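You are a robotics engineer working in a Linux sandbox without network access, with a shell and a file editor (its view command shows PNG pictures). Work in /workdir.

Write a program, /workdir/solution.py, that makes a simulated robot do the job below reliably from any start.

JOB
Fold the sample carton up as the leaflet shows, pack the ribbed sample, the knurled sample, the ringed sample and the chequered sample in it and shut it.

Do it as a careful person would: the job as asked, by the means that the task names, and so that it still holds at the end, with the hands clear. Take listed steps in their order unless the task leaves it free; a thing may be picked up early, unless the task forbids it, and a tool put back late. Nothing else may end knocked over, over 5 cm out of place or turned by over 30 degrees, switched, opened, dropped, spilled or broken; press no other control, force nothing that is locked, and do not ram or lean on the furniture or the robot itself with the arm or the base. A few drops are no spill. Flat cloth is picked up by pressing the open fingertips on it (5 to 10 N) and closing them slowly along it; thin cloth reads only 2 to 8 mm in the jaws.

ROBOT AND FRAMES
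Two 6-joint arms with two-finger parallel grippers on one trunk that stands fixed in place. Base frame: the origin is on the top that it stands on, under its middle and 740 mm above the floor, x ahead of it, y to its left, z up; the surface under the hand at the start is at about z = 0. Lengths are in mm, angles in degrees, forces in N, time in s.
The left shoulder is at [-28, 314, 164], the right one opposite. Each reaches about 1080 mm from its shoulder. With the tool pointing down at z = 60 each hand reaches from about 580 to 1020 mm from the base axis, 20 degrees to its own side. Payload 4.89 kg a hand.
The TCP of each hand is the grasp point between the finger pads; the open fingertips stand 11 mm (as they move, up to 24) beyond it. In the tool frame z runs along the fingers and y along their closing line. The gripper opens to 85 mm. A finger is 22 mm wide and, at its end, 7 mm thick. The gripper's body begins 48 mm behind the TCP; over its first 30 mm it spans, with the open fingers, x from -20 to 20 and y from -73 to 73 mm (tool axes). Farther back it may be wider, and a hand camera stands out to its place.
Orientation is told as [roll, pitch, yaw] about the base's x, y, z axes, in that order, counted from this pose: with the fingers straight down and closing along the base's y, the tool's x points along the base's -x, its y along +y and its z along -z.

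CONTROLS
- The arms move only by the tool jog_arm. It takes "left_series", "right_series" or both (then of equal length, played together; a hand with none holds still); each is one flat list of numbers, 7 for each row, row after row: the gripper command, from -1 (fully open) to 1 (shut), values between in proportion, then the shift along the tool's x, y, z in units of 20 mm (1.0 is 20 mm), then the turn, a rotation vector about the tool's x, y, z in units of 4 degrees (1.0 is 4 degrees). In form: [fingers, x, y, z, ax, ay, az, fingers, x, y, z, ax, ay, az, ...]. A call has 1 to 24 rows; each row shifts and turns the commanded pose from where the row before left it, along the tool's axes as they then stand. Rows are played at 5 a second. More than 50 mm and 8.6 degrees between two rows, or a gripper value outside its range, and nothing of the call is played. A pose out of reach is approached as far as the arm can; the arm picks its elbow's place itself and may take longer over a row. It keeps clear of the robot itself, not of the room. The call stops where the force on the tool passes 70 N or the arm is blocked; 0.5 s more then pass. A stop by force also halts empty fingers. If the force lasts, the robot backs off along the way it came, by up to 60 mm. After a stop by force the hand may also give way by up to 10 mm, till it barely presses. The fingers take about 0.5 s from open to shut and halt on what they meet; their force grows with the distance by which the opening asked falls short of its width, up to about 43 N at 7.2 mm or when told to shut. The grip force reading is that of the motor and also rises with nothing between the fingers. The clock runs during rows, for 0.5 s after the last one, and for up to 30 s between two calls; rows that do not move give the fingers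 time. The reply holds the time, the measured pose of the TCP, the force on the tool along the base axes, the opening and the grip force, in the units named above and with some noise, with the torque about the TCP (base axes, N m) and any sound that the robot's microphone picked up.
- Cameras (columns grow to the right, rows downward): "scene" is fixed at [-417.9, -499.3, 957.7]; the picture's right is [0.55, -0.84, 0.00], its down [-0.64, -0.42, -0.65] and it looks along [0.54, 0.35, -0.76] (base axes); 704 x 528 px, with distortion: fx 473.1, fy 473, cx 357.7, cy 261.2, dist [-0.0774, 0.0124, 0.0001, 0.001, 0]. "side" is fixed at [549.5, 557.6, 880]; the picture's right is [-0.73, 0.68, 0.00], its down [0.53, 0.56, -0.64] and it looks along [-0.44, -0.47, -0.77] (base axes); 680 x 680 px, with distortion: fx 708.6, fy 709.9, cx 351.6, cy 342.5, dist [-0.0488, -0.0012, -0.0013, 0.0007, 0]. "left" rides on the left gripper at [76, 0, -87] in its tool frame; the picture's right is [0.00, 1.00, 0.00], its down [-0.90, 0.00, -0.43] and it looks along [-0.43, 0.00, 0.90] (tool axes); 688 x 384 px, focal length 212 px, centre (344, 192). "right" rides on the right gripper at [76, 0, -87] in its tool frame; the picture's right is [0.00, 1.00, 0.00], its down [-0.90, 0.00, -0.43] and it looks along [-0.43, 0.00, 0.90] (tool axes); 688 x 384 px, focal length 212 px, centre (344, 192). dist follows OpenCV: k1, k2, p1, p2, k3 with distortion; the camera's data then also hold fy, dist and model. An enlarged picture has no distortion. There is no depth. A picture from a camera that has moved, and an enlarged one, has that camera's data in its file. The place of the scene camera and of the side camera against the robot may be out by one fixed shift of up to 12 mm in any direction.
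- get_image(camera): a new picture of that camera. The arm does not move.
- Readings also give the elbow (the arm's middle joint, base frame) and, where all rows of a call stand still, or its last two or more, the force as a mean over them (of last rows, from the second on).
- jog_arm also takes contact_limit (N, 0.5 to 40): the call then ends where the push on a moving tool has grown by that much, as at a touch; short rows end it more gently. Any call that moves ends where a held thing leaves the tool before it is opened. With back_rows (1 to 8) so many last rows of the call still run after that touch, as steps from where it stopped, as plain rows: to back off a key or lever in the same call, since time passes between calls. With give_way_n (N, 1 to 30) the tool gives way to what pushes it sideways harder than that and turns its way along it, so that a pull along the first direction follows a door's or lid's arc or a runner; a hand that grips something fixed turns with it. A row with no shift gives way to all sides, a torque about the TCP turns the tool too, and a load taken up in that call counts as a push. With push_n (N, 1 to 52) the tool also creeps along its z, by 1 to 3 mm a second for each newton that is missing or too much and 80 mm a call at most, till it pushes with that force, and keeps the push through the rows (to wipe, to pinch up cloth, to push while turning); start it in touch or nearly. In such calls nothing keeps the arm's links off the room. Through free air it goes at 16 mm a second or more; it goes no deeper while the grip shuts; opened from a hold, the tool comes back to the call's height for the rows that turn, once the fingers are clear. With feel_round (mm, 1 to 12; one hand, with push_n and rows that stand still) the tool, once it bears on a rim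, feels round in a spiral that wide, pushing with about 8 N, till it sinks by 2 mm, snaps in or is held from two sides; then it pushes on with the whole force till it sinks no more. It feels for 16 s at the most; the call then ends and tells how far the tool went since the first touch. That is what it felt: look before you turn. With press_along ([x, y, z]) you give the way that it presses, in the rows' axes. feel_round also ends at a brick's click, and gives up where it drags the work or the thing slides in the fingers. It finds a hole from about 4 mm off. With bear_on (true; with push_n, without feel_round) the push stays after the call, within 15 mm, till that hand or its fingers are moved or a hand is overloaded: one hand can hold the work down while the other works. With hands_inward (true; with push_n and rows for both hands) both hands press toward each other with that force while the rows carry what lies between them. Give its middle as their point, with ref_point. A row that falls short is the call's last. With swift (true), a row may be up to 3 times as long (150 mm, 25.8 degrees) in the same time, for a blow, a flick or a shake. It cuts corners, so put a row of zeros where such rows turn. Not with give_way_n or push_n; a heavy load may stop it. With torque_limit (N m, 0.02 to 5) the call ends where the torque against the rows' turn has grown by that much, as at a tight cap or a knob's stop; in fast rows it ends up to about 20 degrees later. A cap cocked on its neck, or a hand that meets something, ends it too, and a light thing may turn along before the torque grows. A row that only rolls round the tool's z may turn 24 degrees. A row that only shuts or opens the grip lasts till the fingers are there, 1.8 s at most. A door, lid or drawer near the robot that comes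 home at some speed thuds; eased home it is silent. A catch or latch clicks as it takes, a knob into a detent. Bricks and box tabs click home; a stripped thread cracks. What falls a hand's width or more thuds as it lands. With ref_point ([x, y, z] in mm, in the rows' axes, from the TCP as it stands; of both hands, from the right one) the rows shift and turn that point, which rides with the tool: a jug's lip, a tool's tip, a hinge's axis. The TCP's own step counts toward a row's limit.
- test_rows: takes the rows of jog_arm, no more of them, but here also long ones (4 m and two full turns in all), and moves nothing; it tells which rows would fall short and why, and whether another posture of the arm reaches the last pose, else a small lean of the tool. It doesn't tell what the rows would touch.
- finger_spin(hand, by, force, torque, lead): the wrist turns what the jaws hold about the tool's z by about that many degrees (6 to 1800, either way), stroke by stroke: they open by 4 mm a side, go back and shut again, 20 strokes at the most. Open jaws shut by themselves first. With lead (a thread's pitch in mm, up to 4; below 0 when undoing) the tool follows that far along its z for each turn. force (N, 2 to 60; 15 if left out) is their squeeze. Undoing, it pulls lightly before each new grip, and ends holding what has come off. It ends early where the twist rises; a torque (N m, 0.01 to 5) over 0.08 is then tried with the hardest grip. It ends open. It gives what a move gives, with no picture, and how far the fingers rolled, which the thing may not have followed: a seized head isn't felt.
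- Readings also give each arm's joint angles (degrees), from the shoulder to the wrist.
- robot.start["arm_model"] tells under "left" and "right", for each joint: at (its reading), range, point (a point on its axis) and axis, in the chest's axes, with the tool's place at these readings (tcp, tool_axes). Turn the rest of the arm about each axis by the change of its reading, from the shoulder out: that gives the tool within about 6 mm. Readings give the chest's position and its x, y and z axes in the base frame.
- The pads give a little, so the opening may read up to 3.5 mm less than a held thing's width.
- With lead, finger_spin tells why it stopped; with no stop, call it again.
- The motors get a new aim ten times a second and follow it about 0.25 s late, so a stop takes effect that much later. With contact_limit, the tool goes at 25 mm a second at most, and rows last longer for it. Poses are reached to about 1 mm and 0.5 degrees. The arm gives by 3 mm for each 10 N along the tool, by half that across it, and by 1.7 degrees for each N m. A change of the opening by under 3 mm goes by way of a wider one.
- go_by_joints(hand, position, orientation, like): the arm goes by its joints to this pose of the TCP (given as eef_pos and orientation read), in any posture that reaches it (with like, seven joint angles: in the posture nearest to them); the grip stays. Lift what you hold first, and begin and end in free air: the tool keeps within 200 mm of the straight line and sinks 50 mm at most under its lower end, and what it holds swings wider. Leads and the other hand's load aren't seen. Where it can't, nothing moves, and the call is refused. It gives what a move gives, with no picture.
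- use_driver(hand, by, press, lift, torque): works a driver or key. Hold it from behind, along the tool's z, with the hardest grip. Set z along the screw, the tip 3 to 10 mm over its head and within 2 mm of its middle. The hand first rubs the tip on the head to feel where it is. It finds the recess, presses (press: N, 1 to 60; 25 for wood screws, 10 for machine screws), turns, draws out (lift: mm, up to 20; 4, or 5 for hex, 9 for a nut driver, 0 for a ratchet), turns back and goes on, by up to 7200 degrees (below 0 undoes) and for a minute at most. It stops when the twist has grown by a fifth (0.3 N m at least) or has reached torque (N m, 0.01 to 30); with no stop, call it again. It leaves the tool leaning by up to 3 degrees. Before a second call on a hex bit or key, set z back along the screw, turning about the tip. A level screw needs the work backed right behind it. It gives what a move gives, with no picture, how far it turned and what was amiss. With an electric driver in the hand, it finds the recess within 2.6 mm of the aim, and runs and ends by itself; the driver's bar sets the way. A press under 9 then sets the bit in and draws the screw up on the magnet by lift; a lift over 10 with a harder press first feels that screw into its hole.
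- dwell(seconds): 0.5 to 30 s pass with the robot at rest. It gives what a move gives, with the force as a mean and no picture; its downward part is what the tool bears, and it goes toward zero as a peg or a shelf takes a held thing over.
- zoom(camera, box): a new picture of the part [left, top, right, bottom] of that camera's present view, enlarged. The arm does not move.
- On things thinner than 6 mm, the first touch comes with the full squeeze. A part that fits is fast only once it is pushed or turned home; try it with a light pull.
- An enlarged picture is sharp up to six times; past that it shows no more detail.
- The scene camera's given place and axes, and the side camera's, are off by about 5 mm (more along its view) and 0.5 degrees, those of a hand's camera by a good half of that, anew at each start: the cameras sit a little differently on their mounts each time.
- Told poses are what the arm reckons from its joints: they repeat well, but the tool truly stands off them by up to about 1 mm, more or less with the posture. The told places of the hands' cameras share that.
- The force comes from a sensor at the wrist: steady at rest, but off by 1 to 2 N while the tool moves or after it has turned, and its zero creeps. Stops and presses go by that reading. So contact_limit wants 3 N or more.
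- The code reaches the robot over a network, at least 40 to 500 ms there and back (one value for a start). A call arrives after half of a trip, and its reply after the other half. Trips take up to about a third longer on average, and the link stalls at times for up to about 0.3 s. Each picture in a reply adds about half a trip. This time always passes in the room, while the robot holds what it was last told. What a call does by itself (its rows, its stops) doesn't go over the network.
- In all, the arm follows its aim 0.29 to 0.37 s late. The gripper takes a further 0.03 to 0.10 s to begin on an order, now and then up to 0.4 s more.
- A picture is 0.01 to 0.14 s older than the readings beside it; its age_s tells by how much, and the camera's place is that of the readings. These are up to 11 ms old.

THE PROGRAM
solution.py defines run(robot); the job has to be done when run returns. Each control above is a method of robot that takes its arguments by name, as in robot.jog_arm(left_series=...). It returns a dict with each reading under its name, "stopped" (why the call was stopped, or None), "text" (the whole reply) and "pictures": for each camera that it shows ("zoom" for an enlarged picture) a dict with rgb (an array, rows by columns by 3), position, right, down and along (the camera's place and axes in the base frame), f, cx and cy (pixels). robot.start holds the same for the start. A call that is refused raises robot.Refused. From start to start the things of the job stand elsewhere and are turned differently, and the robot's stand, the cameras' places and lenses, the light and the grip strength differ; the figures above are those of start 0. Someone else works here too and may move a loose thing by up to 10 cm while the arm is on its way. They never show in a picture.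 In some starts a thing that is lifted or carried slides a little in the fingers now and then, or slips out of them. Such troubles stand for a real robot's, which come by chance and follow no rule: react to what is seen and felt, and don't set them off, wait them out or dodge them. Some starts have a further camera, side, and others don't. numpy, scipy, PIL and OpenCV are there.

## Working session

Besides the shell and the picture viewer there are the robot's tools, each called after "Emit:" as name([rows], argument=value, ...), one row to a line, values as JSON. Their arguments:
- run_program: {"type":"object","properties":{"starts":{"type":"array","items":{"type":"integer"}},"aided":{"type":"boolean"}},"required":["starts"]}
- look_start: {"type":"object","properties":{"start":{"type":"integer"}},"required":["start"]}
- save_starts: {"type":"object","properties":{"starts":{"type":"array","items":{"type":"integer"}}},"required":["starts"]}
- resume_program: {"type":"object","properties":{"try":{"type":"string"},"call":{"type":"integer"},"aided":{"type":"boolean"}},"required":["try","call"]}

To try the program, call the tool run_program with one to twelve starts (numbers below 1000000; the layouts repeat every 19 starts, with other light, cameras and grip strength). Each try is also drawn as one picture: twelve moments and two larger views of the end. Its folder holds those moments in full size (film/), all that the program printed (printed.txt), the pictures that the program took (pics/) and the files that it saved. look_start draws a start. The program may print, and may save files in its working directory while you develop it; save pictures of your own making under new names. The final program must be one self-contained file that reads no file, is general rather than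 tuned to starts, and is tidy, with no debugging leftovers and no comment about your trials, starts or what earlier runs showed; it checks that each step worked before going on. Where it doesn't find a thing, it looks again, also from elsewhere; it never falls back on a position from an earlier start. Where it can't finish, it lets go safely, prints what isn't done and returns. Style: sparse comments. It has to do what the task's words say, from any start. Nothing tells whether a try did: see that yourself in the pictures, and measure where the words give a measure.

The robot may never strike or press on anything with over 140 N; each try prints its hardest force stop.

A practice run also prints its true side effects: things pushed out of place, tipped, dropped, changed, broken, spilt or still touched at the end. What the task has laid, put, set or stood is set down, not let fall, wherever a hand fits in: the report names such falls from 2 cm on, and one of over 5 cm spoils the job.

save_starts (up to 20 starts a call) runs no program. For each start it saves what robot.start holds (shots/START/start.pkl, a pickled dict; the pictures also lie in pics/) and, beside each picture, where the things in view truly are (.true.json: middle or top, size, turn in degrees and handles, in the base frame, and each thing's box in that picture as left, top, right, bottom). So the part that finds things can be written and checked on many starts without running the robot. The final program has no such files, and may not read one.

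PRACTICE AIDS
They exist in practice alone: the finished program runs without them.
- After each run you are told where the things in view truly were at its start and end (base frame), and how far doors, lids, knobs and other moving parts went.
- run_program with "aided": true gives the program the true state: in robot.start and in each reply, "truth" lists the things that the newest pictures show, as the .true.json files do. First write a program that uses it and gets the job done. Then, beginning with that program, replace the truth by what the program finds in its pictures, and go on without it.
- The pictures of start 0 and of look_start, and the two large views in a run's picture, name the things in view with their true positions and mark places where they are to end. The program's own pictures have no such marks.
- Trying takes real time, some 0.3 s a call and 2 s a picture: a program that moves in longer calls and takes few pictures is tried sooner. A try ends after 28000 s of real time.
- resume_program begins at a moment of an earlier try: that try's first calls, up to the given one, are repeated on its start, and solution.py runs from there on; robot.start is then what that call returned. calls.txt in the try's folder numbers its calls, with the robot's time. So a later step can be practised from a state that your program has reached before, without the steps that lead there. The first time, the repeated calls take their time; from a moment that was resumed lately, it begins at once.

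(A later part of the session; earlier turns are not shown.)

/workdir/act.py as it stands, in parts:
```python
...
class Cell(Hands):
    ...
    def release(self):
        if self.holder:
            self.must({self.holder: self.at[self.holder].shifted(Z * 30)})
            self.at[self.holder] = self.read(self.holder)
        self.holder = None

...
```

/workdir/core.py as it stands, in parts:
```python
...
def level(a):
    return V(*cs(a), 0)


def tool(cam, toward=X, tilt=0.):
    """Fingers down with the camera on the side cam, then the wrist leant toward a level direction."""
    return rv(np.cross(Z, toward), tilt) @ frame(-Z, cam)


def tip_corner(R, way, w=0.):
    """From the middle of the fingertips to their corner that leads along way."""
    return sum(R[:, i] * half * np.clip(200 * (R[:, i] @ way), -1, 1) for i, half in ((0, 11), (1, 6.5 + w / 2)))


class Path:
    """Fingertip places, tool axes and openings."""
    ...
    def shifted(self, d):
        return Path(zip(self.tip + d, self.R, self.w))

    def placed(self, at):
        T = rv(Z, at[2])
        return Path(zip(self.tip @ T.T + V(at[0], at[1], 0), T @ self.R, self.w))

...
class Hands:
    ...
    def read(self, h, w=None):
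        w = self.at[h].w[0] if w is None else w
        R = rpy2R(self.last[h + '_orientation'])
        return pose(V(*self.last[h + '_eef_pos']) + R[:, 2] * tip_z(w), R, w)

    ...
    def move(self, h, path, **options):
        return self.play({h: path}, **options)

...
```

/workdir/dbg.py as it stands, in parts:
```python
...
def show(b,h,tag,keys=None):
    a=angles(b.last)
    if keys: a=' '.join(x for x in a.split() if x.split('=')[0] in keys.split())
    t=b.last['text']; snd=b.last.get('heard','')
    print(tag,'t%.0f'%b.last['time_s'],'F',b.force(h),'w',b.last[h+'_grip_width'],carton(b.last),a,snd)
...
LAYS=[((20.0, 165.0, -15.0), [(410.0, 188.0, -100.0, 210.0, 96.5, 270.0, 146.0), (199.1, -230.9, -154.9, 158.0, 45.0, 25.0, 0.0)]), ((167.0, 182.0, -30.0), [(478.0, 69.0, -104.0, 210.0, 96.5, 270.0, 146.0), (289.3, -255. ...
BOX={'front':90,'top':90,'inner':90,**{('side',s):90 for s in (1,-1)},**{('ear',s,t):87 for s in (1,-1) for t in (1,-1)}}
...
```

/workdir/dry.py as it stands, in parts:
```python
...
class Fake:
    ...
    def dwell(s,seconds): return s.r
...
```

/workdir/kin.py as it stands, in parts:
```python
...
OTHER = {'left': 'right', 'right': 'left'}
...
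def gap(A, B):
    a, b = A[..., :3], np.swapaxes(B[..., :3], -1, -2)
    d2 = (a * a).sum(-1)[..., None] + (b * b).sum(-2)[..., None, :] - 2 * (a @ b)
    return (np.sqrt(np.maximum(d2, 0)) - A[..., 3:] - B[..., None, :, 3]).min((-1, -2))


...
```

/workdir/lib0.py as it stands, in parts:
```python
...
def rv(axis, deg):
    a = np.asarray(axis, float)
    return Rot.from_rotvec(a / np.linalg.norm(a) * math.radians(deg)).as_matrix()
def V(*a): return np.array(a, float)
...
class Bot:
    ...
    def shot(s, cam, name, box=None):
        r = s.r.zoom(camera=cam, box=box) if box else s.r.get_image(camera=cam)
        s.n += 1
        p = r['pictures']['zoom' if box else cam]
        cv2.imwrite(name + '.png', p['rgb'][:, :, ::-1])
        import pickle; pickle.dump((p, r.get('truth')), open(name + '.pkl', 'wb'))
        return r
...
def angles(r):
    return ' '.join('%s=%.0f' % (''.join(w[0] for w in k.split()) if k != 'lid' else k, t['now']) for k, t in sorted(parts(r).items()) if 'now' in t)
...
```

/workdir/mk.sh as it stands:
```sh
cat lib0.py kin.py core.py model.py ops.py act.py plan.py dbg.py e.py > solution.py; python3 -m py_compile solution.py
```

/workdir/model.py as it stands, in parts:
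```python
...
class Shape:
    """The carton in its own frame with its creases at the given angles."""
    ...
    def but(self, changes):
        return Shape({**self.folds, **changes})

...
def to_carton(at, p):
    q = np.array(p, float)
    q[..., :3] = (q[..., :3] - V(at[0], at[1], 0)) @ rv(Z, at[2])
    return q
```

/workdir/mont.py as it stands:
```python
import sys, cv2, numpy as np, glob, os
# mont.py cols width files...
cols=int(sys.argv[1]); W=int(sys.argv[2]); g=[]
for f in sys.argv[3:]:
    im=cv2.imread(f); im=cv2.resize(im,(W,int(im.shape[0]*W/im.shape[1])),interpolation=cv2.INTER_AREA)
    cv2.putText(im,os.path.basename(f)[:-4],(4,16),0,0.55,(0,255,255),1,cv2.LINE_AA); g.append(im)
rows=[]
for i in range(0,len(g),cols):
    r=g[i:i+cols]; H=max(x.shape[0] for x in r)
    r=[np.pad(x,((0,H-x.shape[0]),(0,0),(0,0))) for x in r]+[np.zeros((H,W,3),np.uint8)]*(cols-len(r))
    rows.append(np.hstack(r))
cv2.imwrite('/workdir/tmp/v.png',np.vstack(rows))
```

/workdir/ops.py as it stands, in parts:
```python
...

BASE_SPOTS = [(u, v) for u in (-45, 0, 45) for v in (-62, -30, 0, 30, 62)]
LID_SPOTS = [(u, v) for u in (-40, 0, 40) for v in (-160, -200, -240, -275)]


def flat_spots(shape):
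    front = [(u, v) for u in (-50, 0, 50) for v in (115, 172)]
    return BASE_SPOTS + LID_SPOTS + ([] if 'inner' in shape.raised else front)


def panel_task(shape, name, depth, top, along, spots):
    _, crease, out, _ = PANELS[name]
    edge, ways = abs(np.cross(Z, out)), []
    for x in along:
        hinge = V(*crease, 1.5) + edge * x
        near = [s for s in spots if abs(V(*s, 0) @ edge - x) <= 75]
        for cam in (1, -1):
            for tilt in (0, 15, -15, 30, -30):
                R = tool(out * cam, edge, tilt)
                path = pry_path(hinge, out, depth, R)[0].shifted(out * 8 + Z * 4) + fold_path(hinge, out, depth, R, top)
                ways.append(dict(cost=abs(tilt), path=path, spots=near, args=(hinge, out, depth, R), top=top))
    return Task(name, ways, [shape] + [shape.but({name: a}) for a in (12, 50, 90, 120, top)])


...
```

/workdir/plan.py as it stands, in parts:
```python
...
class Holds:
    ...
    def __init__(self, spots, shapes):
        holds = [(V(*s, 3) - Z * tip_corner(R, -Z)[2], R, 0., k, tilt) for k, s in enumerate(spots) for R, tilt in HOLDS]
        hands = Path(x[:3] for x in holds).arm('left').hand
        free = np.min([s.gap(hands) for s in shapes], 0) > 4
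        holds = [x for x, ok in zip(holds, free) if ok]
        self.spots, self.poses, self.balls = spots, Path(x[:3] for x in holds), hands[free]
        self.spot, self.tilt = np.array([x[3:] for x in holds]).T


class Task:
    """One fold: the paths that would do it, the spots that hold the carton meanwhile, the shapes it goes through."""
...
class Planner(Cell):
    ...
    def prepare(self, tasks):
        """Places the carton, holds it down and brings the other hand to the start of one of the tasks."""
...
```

View /workdir/runs/038_start1/film.png

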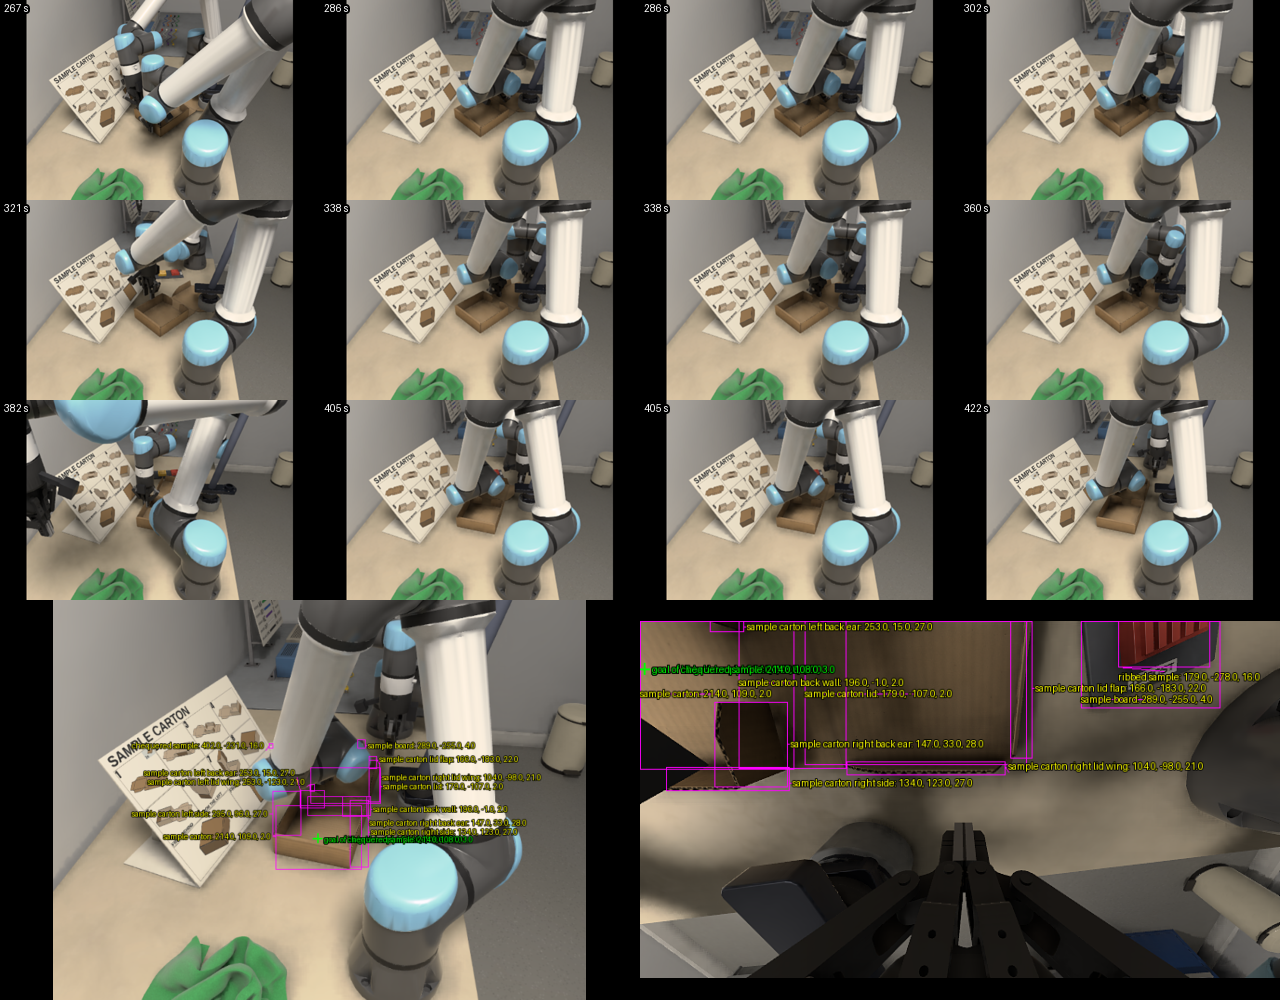

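```bash
cd /workdir && tail -5 runs/038_start1/calls.txt; ls runs/038_start1 runs/038_start1/film; ls start0/pics
```

```text
170 405.2 s jog_arm
171 409.3 s jog_arm
172 418.9 s dwell
173 421.0 s jog_arm
174 421.9 s jog_arm
runs/038_start1:
calls.txt
film
film.png
printed.txt
solution.py

runs/038_start1/film:
00_267s.png
01_286s.png
02_286s.png
03_302s.png
04_321s.png
05_338s.png
06_338s.png
07_360s.png
08_382s.png
09_405s.png
10_405s.png
11_422s.png
000_left.json
000_left.png
000_right.json
000_right.png
000_scene.json
000_scene.png
000_side.json
000_side.png
```

```bash
cd /workdir && ls runs/002*/ runs/003*/ runs/002*/pics runs/003*/pics 2>/dev/null | head -80; ls tmp | head -60
```

```text
runs/002_start1/:
calls.txt
film
film.png
pics
printed.txt
solution.py

runs/002_start1/pics:
000_left.json
000_left.png
000_right.json
000_right.png
000_scene.json
000_scene.png
000_side.json
000_side.png
001_zoom.json
001_zoom.png

runs/003_start1/:
calls.txt
film
film.png
pics
printed.txt
solution.py
z_0.png
z_1.png
z_2.png
z_3.png
z_4.png
z_5.png
z_all.png

runs/003_start1/pics:
000_left.json
000_left.png
000_right.json
000_right.png
000_scene.json
000_scene.png
000_side.json
000_side.png
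001_zoom.json
001_zoom.png
002_zoom.json
002_zoom.png
003_zoom.json
003_zoom.png
004_zoom.json
004_zoom.png
005_zoom.json
005_zoom.png
006_zoom.json
006_zoom.png
007_zoom.json
007_zoom.png
a.py
a.txt
b.txt
d1.py
d2.py
dry_up.py
ear-1_b.png
ear-1_c.png
ear-1_d.png
ear1_b.png
ear1_c.png
ear1_d.png
o10
plan_v1.py
scene0.png
scene12.png
scene18.png
scene6.png
side0.png
side12.png
side18.png
side6.png
table.py
v.png
```

View /workdir/runs/002_start1/pics/001_zoom.png

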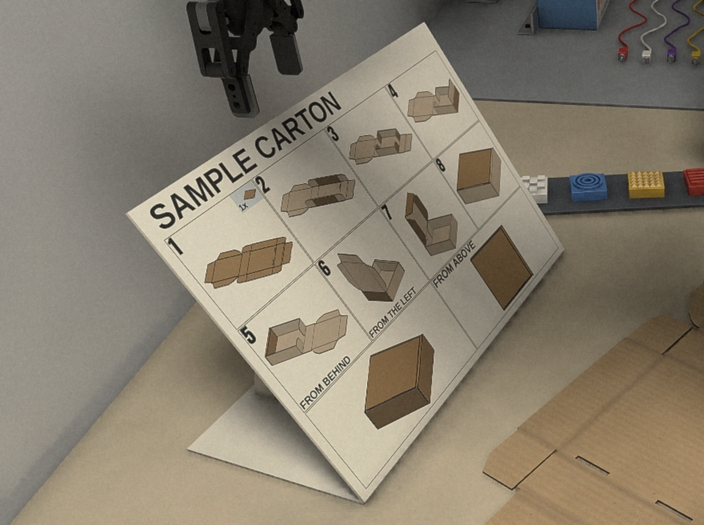

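View /workdir/runs/003_start1/z_all.png

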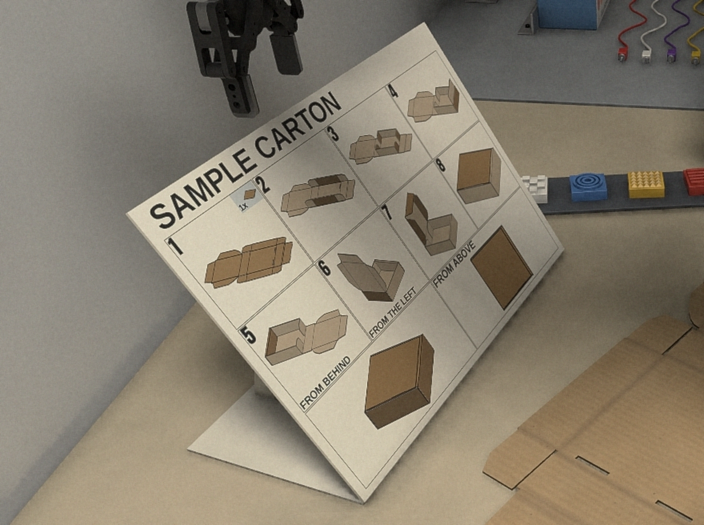

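```bash
cd /workdir && python3 - <<'EOF'
import re
s=open('ops.py').read()
s=s.replace('''BASE_SPOTS = [(u, v) for u in (-45, 0, 45) for v in (-62, -30, 0, 30, 62)]
LID_SPOTS = [(u, v) for u in (-40, 0, 40) for v in (-160, -200, -240, -275)]
''','''def on_lid(back, lid, p):
    """Where a point of the flat lid gets to with the back wall and the lid at these angles."""
    for v, a in ((-137.5, lid), (-86.5, back)):
        p = V(0, v, 1.5) + rv(-X, a) @ (p - V(0, v, 1.5))
    return p


def lift_path(s, cam, first, last):
    """A light pinch on a wing, which can pivot between the pads, swings the lid and the back wall up."""
    def step(a, w=1.5, off=0.):
        R = tool(Y * cam, Y, first + (last - first) * min(a, 90) / 90)
        return on_lid(min(a, 90), max(0, a - 90), V(s * 74, -240, 32)) + R[:, 2] * (12 - off), R, w
    return Path([step(0, 30, 40), step(0, 30), *[step(0)] * 4, *map(step, np.linspace(0, 96, 25)), *map(step, np.linspace(96, 58, 9)),
                 *[step(58, 30)] * 3, step(58, 30, 45)])


def shut_path(u, R):
    """A shut finger comes behind the raised lid, brings it over and presses it home."""
    corner = tip_corner(R, Y - Z)
    behind = [on_lid(a, 0, V(u, -300.5, 0)) + R[:, 2] * 22 for a in (35, 42, 49, 56, 63, 70, 77, 84, 90)]
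    over = [on_lid(90, a, V(u, -278 + a / 5, 0)) for a in (*range(7, 70, 7), *range(70, 91, 2))]
    return Path((p - corner, R, 0.) for p in behind + over)


BASE_SPOTS = [(u, v, 3) for u in (-45, 0, 45) for v in (-62, -30, 0, 30, 62)]
LID_SPOTS = [(u, v, 3) for u in (-40, 0, 40) for v in (-160, -200, -240, -275)]
WALL_SPOTS = [(u, 84, 54.5) for u in (-55, -28, 0, 28, 55)]
''')
s=s.replace("front = [(u, v) for u in (-50, 0, 50) for v in (115, 172)]","front = [(u, v, 3) for u in (-50, 0, 50) for v in (115, 172)]")
s=s.replace("abs(V(*s, 0) @ edge - x)","abs(V(*s) @ edge - x)")
s+='''

def lift_task(shape):
    ways = [dict(cost=abs(first) + abs(last - 40), path=lift_path(s, cam, first, last), spots=BASE_SPOTS + WALL_SPOTS)
            for s in (1, -1) for cam in (1, -1) for first in (0, -15, 15, 30) for last in (40, 48)]
    return Task('back', ways, [shape.but({'back': a}) for a in (0, 20, 45, 70, 90)])


def shut_task(shape):
    ways = [dict(cost=abs(aside) + back, path=shut_path(u, rv(Y, aside) @ tool(level(cam), -Y, back)), spots=WALL_SPOTS)
            for u in (0, 25, -25) for cam in (0, 90, 180, 270) for back in (0, 12) for aside in (0, 15, -15, 30, -30)]
    return Task('lid', ways, [shape.but({'back': a, 'lid': b}) for a, b in ((45, 0), (70, 0), (90, 0), (90, 30), (90, 55), (90, 75), (90, 88))])
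'''
open('ops.py','w').write(s)
s=open('plan.py').read()
s=s.replace("(V(*s, 3) - Z * tip_corner(R, -Z)[2], R, 0., k, tilt)","(V(*s) - Z * tip_corner(R, -Z)[2], R, 0., k, tilt)")
s=s.replace("free = np.min([s.gap(hands) for s in shapes], 0) > 4","free = np.min([s.gap(hands + (0, 0, 8, 0)) for s in shapes], 0) > 4")
open('plan.py','w').write(s)
EOF
cat > e.py <<'EOF'
PRE={('wing',1):95,('wing',-1):95,'flap':102}
def run(robot):
    b=Planner(robot); b.blocks=LAYS[1][1]; b.place=V(215,109,-9); b.shape=Shape({**BOX,**PRE})
    K='bw lid lf llw rlw lbe rbe'
    task,W,way=b.prepare([lift_task(b.shape)])
    p=way['path'].placed(b.place); print('way',way['path'].tip[0],way['path'].R[0], 'hold',to_carton(b.place,b.at[OTHER[W]].tip[0]),b.at[OTHER[W]].R[0])
    b.move(W,p[1:6],step=20); show(b,W,'pinch',K); print(b.last[W+'_gripper_force'])
    for i,j in ((6,12),(12,19),(19,25),(25,31)):
        b.move(W,p[i:j],carrying=True); show(b,W,'up',K)
    b.last=robot.dwell(seconds=10); show(b,W,'dwell',K)
    b.move(W,p[31:40]); show(b,W,'back',K)
    b.move(W,p[40:]); show(b,W,'free',K)
    b.shape=b.shape.but({'back':55})
    r=shot(robot,'side','a'); print(angles(r))
    task,W,way=b.prepare([shut_task(b.shape)])
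    p=way['path'].placed(b.place); print('way',way['path'].tip[0],way['path'].R[0], 'hold',to_carton(b.place,b.at[OTHER[W]].tip[0]),b.at[OTHER[W]].R[0])
    for i,j in ((1,9),(9,14),(14,19),(19,22),(22,25),(25,27),(27,29)):
        b.move(W,p[i:j]+p[j-1]); show(b,W,'over',K)
    r=shot(robot,'side','b'); print(angles(r))
    b.move(W,p[-1].shifted(-Z*3)[[0,0,0]]); show(b,W,'press',K)
    b.last=robot.dwell(seconds=3); show(b,W,'dwell',K)
    b.move(W,p[-1].shifted(Z*5)[[0,0,0]]); show(b,W,'ease',K)
    b.move(W,p[-1].shifted(Z*30)[[0,0,0]]); show(b,W,'ease',K)
    b.release()
    r=shot(robot,'side','c'); print(angles(r))
EOF
sh mk.sh; cat dry.py; tail -3 runs/038_start1/calls.txt
```

```text
import sys,pickle,numpy as np,json,glob
import solution as S
from scipy.spatial.transform import Rotation as Rot
class Fake:
    class Refused(Exception): pass
    def __init__(s,i):
        s.start=pickle.load(open(f'shots/{i}/start.pkl','rb')); s.r=dict(s.start); th={}
        for f in glob.glob(f'shots/{i}/pics/*.true.json'):
            for t in json.load(open(f))['things']: th[t['name']]=t
        s.start['truth']=s.r['truth']=list(th.values()); s.r['stopped']=None
    def jog_arm(s,**k):
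        r=dict(s.r); r['stopped']=None
        for h in ('left','right'):
            a=k.get(h+'_series')
            if not a: continue
            p=np.array(r[h+'_eef_pos']); R=S.rpy2R(r[h+'_orientation']); a=np.reshape(a,(-1,7))
            for x in a:
                assert np.linalg.norm(x[1:4])<2.5 and np.linalg.norm(x[4:])<2.15
                p=p+R@x[1:4]*20; R=R@Rot.from_rotvec(x[4:]*4,degrees=True).as_matrix()
            r[h+'_eef_pos']=list(p); r[h+'_orientation']=list(S.R2rpy(R)); r[h+'_grip_width']=round((1-x[0])*42.5,1)
        r['time_s']=round(r['time_s']+.2*max(len(k.get(h+'_series',[])) for h in ('left','right'))/7+.8,1); s.r=r; return r
    def get_image(s,camera): return s.start
    def zoom(s,camera,box): return dict(s.start,pictures={'zoom':s.start['pictures'][camera]})
    def dwell(s,seconds): return s.r
S.DRY=True
import os; f=Fake(int(sys.argv[1])); os.chdir('tmp'); S.run(f)
172 418.9 s dwell
173 421.0 s jog_arm
174 421.9 s jog_arm
```

```bash
cd /workdir && cat tmp/dry_up.py | tail -8; export OMP_NUM_THREADS=1 OPENBLAS_NUM_THREADS=1; time python3 tmp/dry_up.py 1 2>&1 | grep -v "^over\|^up" | cut -c1-200
```

```text
import sys; sys.path.insert(0,'/workdir')
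src=open('/workdir/dry.py').read().split("import os; f=Fake")[0]; exec(src)
f=Fake(int(sys.argv[1]))
for h in ('left','right'):
    f.start[h+'_eef_pos']=f.r[h+'_eef_pos']=list(S.PARK[h].tcp[0])
S.run(f)
plan back right [215. 109.  -9.] cost 0 room 34 1 t 0
way [  74. -240.   60.] [[ 0. -1.  0.]
 [-1.  0.  0.]
 [ 0.  0. -1.]] hold [-55.  84.  56.] [[ 0.2  1.   0. ]
 [ 1.  -0.2  0. ]
 [ 0.   0.  -1. ]]
pinch t11 F [0. 0. 0.] w 1.5 ([167.0, 182.0, 2.0], 150.0, 0)  
0.0
dwell t20 F [0. 0. 0.] w 1.5 ([167.0, 182.0, 2.0], 150.0, 0)  
back t22 F [0. 0. 0.] w 1.5 ([167.0, 182.0, 2.0], 150.0, 0)  
free t24 F [0. 0. 0.] w 30.0 ([167.0, 182.0, 2.0], 150.0, 0)  
lfe=-0 ls=-0
plan lid right [215. 109.  -9.] cost 0 room 23 1 t 24
way [   0.  -273.7  101. ] [[-0. -1.  0.]
 [-1.  0.  0.]
 [ 0.  0. -1.]] hold [55.  84.  61.5] [[ 0.1  1.  -0.1]
 [ 0.9 -0.2 -0.5]
 [-0.5  0.  -0.9]]
lfe=-0 ls=-0
press t46 F [0. 0. 0.] w 0.0 ([167.0, 182.0, 2.0], 150.0, 0)  
dwell t46 F [0. 0. 0.] w 0.0 ([167.0, 182.0, 2.0], 150.0, 0)  
ease t47 F [0. 0. 0.] w 0.0 ([167.0, 182.0, 2.0], 150.0, 0)  
ease t48 F [0. 0. 0.] w 0.0 ([167.0, 182.0, 2.0], 150.0, 0)  
lfe=-0 ls=-0
real	0m1.670s
user	0m1.438s
sys	0m0.138s
```

Emit:
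resume_program(try="038_start1", call=174, aided=true)

```text
start 1: the program ran to its end; ended at 484 s after 28 calls; force stops 0; side effects: parcel lid is still touched; picture: runs/039_start1/film.png
truly, at the start (base frame, mm): sample carton middle [167.0, 182.0, 2.0], turned 150.0 degrees; ribbed sample middle [179.0, -278.0, 16.0], turned -75.0 degrees; sample carton inside top [166.0, 180.0, 3.0], turned 150.0 degrees; knurled sample middle [254.0, -263.0, 16.0], turned -80.0 degrees; ringed sample middle [328.0, -247.0, 16.0], turned -76.0 degrees; chequered sample middle [402.0, -231.0, 16.0], turned -80.0 degrees; sample carton leaflet middle [478.0, 69.0, 133.0], turned -104.0 degrees; sample carton left front ear middle [316.0, 227.0, 2.0], turned to -0.0 degrees (shut 90.0, open 0.0); sample carton left side middle [260.0, 129.0, 2.0], turned to -0.0 degrees (shut 90.0, open 0.0)
truly, at the end (base frame, mm): sample carton middle [214.0, 108.0, 2.0], turned 169.0 degrees; ribbed sample middle [179.0, -278.0, 16.0], turned -75.0 degrees; sample carton inside top [214.0, 106.0, 3.0], turned 169.0 degrees; knurled sample middle [254.0, -263.0, 16.0], turned -80.0 degrees; ringed sample middle [328.0, -247.0, 16.0], turned -76.0 degrees; sample carton lid middle [212.0, 97.0, 71.0], turned to 80.2 degrees (shut 90.0, open 0.0); sample carton lid flap middle [227.0, 176.0, 69.0], turned to 102.0 degrees (shut 90.0, open 0.0); sample carton wall top middle [230.0, 190.0, 52.0], turned to 93.3 degrees (shut 90.0, open 0.0); sample carton front wall middle [231.0, 193.0, 27.0], turned to 89.5 degrees (shut 90.0, open 0.0); sample carton inner wall middle [229.0, 186.0, 27.0], turned to 85.8 degrees (shut 90.0, open 0.0); sample carton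 right lid wing middle [140.0, 119.0, 53.0], turned to 95.1 degrees (shut 90.0, open 0.0); sample carton left lid wing middle [289.0, 91.0, 53.0], turned to 90.8 degrees (shut 90.0, open 0.0); sample carton right front ear middle [179.0, 199.0, 27.0], turned to 89.6 degrees (shut 90.0, open 0.0); sample carton left side middle [294.0, 92.0, 27.0], turned to 89.7 degrees (shut 90.0, open 0.0); sample carton right side middle [134.0, 123.0, 27.0], turned to 89.8 degrees (shut 90.0, open 0.0); sample carton back wall middle [198.0, 21.0, 27.0], turned to 86.3 degrees (shut 90.0, open 0.0)
truly, parts that move: sample carton left front ear turns from 90 (shut) to 0 (open) degrees: -0 at the start, -0 to -0 on the way, -0 at the end; sample carton left side turns from 90 (shut) to 0 (open) degrees: -0 at the start, -0 to 90.1 on the way, 89.7 at the end; sample carton wall top turns from 90 (shut) to 0 (open) degrees: 90.2 at the start, 89.8 to 94.2 on the way, 93.3 at the end; sample carton inner wall turns from 90 (shut) to 0 (open) degrees: 89 at the start, 85.3 to 89.4 on the way, 85.8 at the end; sample carton front wall turns from 90 (shut) to 0 (open) degrees: 89.4 at the start, 89.4 to 90.5 on the way, 89.5 at the end; sample carton right front ear turns from 90 (shut) to 0 (open) degrees: 89.6 at the start, 89.6 to 90.7 on the way, 89.6 at the end; sample carton left back ear turns from 90 (shut) to 0 (open) degrees: 83 at the start, 82.9 to 90.1 on the way, 88.9 at the end; sample carton right side turns from 90 (shut) to 0 (open) degrees: 89.3 at the start, 89.2 to 89.8 on the way, 89.8 at the end
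0.   60.] [[ 0. -1.  0.]
 [-1.  0.  0.]
 [ 0.  0. -1.]] hold [-27.5  82.4  54.6] [[-1.   0.1  0.2]
 [ 0.2  1.   0.2]
 [-0.2  0.2 -1. ]]
pinch t432 F [ 1.4 -0.8  3.7] w 3.2 ([215.0, 109.0, 2.0], 171.0, 0) llw=90 lid=-0 lf=102 rlw=95 
39.0
up t434 F [  2.2 -11.6  -0.1] w 2.8 ([215.0, 110.0, 2.0], 171.0, 1) lbe=83 llw=91 lid=-5 lf=102 rlw=95 
up t436 F [  2.6 -12.2   7.7] w 3.2 ([215.0, 110.0, 1.0], 171.0, 0) lbe=87 llw=91 lid=-5 lf=102 rlw=95 
up t438 F [ 3.9 -8.8 12.5] w 3.2 ([215.0, 110.0, 1.0], 171.0, 0) lbe=89 llw=91 lid=-10 lf=102 rlw=95 
up t440 F [ 4.4 -5.4 11.1] w 3.2 ([215.0, 110.0, 1.0], 170.0, 0) lbe=90 llw=91 lid=5 lf=102 rlw=95 
dwell t450 F [ 3.1 -4.9 10.9] w 3.2 ([214.0, 110.0, 1.0], 170.0, 0) lbe=90 llw=91 lid=6 lf=102 rlw=95 
back t453 F [-1.   5.2 -1. ] w 3.2 ([214.0, 109.0, 3.0], 170.0, 1) lbe=86 llw=91 lid=25 lf=102 rlw=95 
free t454 F [-0.7 -1.   0.8] w 30.0 ([214.0, 109.0, 2.0], 170.0, 0) lbe=86 llw=91 lid=8 lf=102 rbe=86 
fw=90 iw=85 lbe=86 llw=91 ls=90 lid=8 lf=102 rbe=86 rfe=90 rs=90 wt=94
plan lid right [215. 109.  -9.] cost 0 room 11 1 t 454
way [   0.  -273.7  101. ] [[-0. -1.  0.]
 [-1.  0.  0.]
 [ 0.  0. -1.]] hold [56.6 85.5 51.4] [[-0.1 -1.  -0.1]
 [-0.9  0.2 -0.5]
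 [ 0.5 -0.  -0.9]]
over t466 F [ 0.5 -0.9  1.6] w 0.0 ([214.0, 108.0, 2.0], 170.0, 0) lbe=89 llw=91 lid=15 lf=102 rlw=95 
over t467 F [-0.5 -1.6  2.2] w 0.0 ([214.0, 108.0, 2.0], 170.0, 0) bw=90 llw=91 lid=35 lf=102 rlw=95 
over t469 F [ 0.5 -0.5  2.6] w 0.0 ([214.0, 108.0, 2.0], 169.0, 0) bw=90 llw=91 lid=70 lf=102 rlw=95 
over t471 F [ 0.6 -1.2  2. ] w 0.0 ([214.0, 108.0, 2.0], 169.0, 0) bw=90 llw=91 lid=76 lf=102 rlw=95 
over t472 F [-0.3 -0.7  2.3] w 0.0 ([214.0, 108.0, 2.0], 169.0, 0) bw=90 llw=91 lid=81 lf=102 rlw=95 
over t474 F [ 0.7 -0.2  2.6] w 0.0 ([214.0, 108.0, 2.0], 169.0, 0) bw=90 llw=91 lid=85 lf=102 rlw=95 
over t475 F [ 0.6 -1.   2.2] w 0.0 ([214.0, 108.0, 2.0], 169.0, 0) bw=90 llw=91 lid=89 lf=102 rlw=95 
bw=90 fw=90 iw=86 llw=91 ls=90 lid=89 lf=102 rfe=90 rlw=95 rs=90 wt=94
press t476 F [ 0.6 -0.7  2.5] w 0.0 ([214.0, 108.0, 2.0], 169.0, 0) bw=90 llw=91 lid=91 lf=102 rlw=95 
dwell t480 F [ 0.8 -1.   2.7] w 0.0 ([214.0, 108.0, 2.0], 169.0, 0) bw=90 llw=91 lid=91 lf=102 rlw=95 
ease t481 F [ 0.5 -0.8  1.6] w 0.0 ([214.0, 108.0, 2.0], 169.0, 0) bw=90 llw=91 lid=87 lf=102 rlw=95 
ease t483 F [ 0.4 -0.8  1.7] w 0.0 ([214.0, 108.0, 2.0], 169.0, 0) bw=86 llw=91 lid=80 lf=102 rlw=95 
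bw=86 fw=90 iw=86 llw=91 ls=90 lid=80 lf=102 rfe=90 rlw=95 rs=90 wt=93
```

View /workdir/runs/039_start1/film.png

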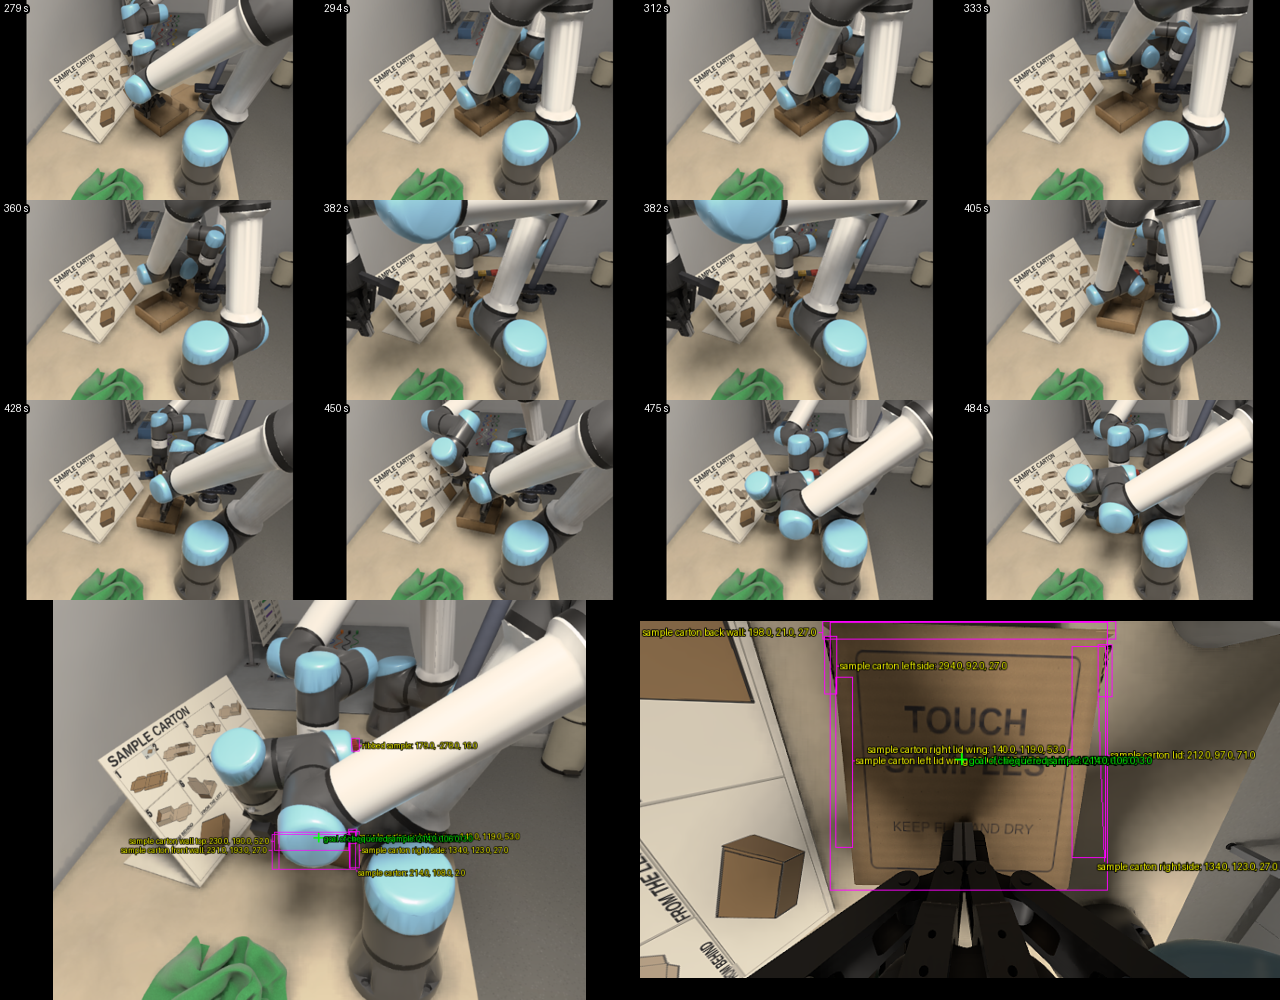

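```bash
cd /workdir && cat runs/039_start1/calls.txt | tail -29 | tr '\n' ';'; python3 mont.py 3 1500 runs/039_start1/a.png runs/039_start1/b.png runs/039_start1/c.png
```

```text
174 421.9 s jog_arm;175 427.7 s jog_arm;176 430.0 s jog_arm;177 431.9 s jog_arm;178 433.8 s jog_arm;179 435.9 s jog_arm;180 437.8 s jog_arm;181 439.7 s jog_arm;182 450.3 s dwell;183 452.8 s jog_arm;184 454.3 s jog_arm;185 454.4 s get_image;186 456.0 s jog_arm;187 460.7 s jog_arm;188 463.0 s jog_arm;189 465.5 s jog_arm;190 467.4 s jog_arm;191 469.3 s jog_arm;192 470.8 s jog_arm;193 472.3 s jog_arm;194 473.6 s jog_arm;195 474.9 s jog_arm;196 475.0 s get_image;197 476.4 s jog_arm;198 480.0 s dwell;199 481.3 s jog_arm;200 482.6 s jog_arm;201 483.5 s jog_arm;202 483.6 s get_image;
```

View /workdir/tmp/v.png

```text
read_image /workdir/tmp/v.png failed: ret.returncode=1, ret.stderr=b'convert: the picture is 4500x1500 pixels; each side may be at most 4096\n'
```

```bash
cd /workdir
cat > e.py <<'EOF'
PRE={('wing',1):95,('wing',-1):95,'flap':102}
def run(robot):
    b=Planner(robot); b.blocks=LAYS[1][1]; b.place=V(215,109,-9); b.shape=Shape({**BOX,**PRE})
    K='bw lid lf llw rlw lbe rbe'; W='right'
    p=b.at[W]
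    b.move(W,p.shifted(-Z*6)[[0,0,0]]); show(b,W,'press',K)
    b.move(W,p.shifted(-Z*9)[[0,0,0]]); show(b,W,'press',K)
    b.move(W,p.shifted(-Z*1)[[0,0,0]]); show(b,W,'press',K)
    for i in range(6):
        b.last=robot.dwell(seconds=30 if i else 3); show(b,W,'dwell',K)
    d=rv(Z,-9)@-Y
    for z,y in ((10,0),(25,3),(50,15),(80,40),(110,80),(140,120),(190,130)):
        b.move(W,p.shifted(Z*z+d*y)[[0,0,0]]); show(b,W,'ease',K)
    r=shot(robot,'scene','c'); print(angles(r))
    r=shot(robot,'left','d'); print(angles(r))
EOF
sh mk.sh
```

```text
(no output)
```

Emit:
resume_program(try="039_start1", call=195, aided=true)

```text
start 1: the program ran to its end; ended at 646 s after 18 calls; force stops 0; side effects: parcel front is still touched; parcel roll is still touched; picture: runs/040_start1/film.png
truly, at the start (base frame, mm): sample carton middle [167.0, 182.0, 2.0], turned 150.0 degrees; ribbed sample middle [179.0, -278.0, 16.0], turned -75.0 degrees; sample carton inside top [166.0, 180.0, 3.0], turned 150.0 degrees; knurled sample middle [254.0, -263.0, 16.0], turned -80.0 degrees; ringed sample middle [328.0, -247.0, 16.0], turned -76.0 degrees; chequered sample middle [402.0, -231.0, 16.0], turned -80.0 degrees; sample carton leaflet middle [478.0, 69.0, 133.0], turned -104.0 degrees; sample carton left front ear middle [316.0, 227.0, 2.0], turned to -0.0 degrees (shut 90.0, open 0.0); sample carton left side middle [260.0, 129.0, 2.0], turned to -0.0 degrees (shut 90.0, open 0.0)
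truly, at the end (base frame, mm): sample carton middle [211.0, 105.0, 2.0], turned 167.0 degrees; ribbed sample middle [179.0, -278.0, 16.0], turned -75.0 degrees; sample carton inside top [211.0, 104.0, 3.0], turned 167.0 degrees; knurled sample middle [254.0, -263.0, 16.0], turned -80.0 degrees; ringed sample middle [328.0, -247.0, 16.0], turned -76.0 degrees; chequered sample middle [402.0, -231.0, 16.0], turned -80.0 degrees; sample carton wall top middle [230.0, 186.0, 52.0], turned to 93.2 degrees (shut 90.0, open 0.0); sample carton front wall middle [231.0, 189.0, 27.0], turned to 90.5 degrees (shut 90.0, open 0.0); sample carton inner wall middle [229.0, 182.0, 27.0], turned to 86.0 degrees (shut 90.0, open 0.0); sample carton lid flap middle [200.0, 56.0, 187.0], turned to 101.8 degrees (shut 90.0, open 0.0); sample carton left side middle [291.0, 87.0, 27.0], turned to 89.7 degrees (shut 90.0, open 0.0); sample carton lid middle [190.0, 14.0, 120.0], turned to 55.1 degrees (shut 90.0, open 0.0); sample carton left lid wing middle [270.0, 17.0, 117.0], turned to 90.7 degrees (shut 90.0, open 0.0); sample carton right side middle [132.0, 124.0, 27.0], turned to 89.7 degrees (shut 90.0, open 0.0); sample carton left back ear middle [244.0, 11.0, 27.0], turned to 87.1 degrees (shut 90.0, open 0.0); sample carton leaflet middle [478.0, 69.0, 133.0], turned -104.0 degrees
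truly, parts that move: sample carton left front ear turns from 90 (shut) to 0 (open) degrees: -0 at the start, -0 to -0 on the way, -0 at the end; sample carton left side turns from 90 (shut) to 0 (open) degrees: -0 at the start, -0 to 90 on the way, 89.7 at the end; sample carton left lid wing turns from 90 (shut) to 0 (open) degrees: 94.7 at the start, 90.4 to 94.7 on the way, 90.7 at the end; sample carton lid turns from 90 (shut) to 0 (open) degrees: 0.1 at the start, -9.9 to 92.2 on the way, 55.1 at the end; sample carton back wall turns from 90 (shut) to 0 (open) degrees: -0.2 at the start, -0.2 to 90.5 on the way, 52.4 at the end; sample carton right lid wing turns from 90 (shut) to 0 (open) degrees: 95.3 at the start, 95 to 95.3 on the way, 95 at the end; sample carton left back ear turns from 90 (shut) to 0 (open) degrees: 82.9 at the start, 82.9 to 90.1 on the way, 87.1 at the end; sample carton lid flap turns from 90 (shut) to 0 (open) degrees: 102.2 at the start, 101.8 to 102.2 on the way, 101.8 at the end
press t476 F [ 0.5 -0.6  2.7] w 0.0 ([214.0, 108.0, 2.0], 169.0, 0) bw=90 llw=91 lid=92 lf=102 rbe=90 rlw=95 
press t478 F [-0.5 -2.1  9. ] w 0.0 ([214.0, 108.0, 2.0], 169.0, 0) bw=90 llw=91 lid=92 lf=102 rbe=90 rlw=95 
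press t479 F [ 0.3 -1.1  1.5] w 0.0 ([214.0, 108.0, 2.0], 169.0, 0) bw=90 llw=91 lid=90 lf=102 rbe=90 rlw=95 
dwell t482 F [ 0.5 -0.9  1.7] w 0.0 ([215.0, 108.0, 2.0], 169.0, 0) bw=90 llw=91 lid=90 lf=102 rbe=90 rlw=95 
dwell t513 F [ 0.5 -1.   2.1] w 0.0 ([214.0, 107.0, 2.0], 169.0, 0) bw=90 llw=91 lid=90 lf=102 rbe=90 rlw=95 
dwell t544 F [ 0.5 -0.7  1.9] w 0.0 ([214.0, 107.0, 2.0], 168.0, 0) bw=90 llw=91 lid=90 lf=102 rbe=90 rlw=95 
dwell t574 F [ 0.2 -1.   2.1] w 0.0 ([213.0, 107.0, 2.0], 168.0, 0) bw=90 lbe=90 llw=91 lid=90 lf=102 rlw=95 
dwell t605 F [ 0.4 -0.7  1.9] w 0.0 ([213.0, 106.0, 2.0], 168.0, 0) bw=90 lbe=90 llw=91 lid=90 lf=102 rlw=95 
dwell t635 F [ 0.3 -0.5  2. ] w 0.0 ([212.0, 106.0, 2.0], 167.0, 0) bw=90 lbe=90 llw=91 lid=90 lf=102 rlw=95 
ease t637 F [ 0.9 -0.4  1.8] w 0.0 ([212.0, 106.0, 2.0], 167.0, 0) bw=89 lbe=90 llw=91 lid=86 lf=102 rlw=95 
ease t638 F [ 0.3 -0.8  1.7] w 0.0 ([212.0, 105.0, 2.0], 167.0, 0) bw=87 lbe=89 llw=91 lid=82 lf=102 rlw=95 
ease t639 F [ 0.6 -0.2  1.9] w 0.0 ([212.0, 105.0, 2.0], 167.0, 0) bw=85 lbe=89 llw=91 lid=72 lf=102 rlw=95 
ease t641 F [ 0.7 -0.6  1.6] w 0.0 ([212.0, 105.0, 2.0], 167.0, 0) bw=81 lbe=89 llw=91 lid=59 lf=102 rlw=95 
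ease t642 F [0.7 0.1 1.6] w 0.0 ([212.0, 105.0, 2.0], 167.0, 0) bw=65 lbe=88 llw=91 lid=57 lf=102 rbe=88 rlw=95 
ease t644 F [0.9 0.  1.3] w 0.0 ([211.0, 105.0, 2.0], 167.0, 0) bw=52 lbe=87 llw=91 lid=55 lf=102 rlw=95 
ease t645 F [ 0.4 -0.3  1.2] w 0.0 ([211.0, 105.0, 2.0], 167.0, 0) lbe=87 llw=91 lid=55 lf=102 rlw=95 
fw=90 lbe=87 llw=91 ls=90 lid=55 lf=102 rlw=95 rs=90 wt=93
fw=90 iw=86 lbe=87 llw=91 ls=90 lid=55 lf=102 rlw=95 rs=90 wt=93
```

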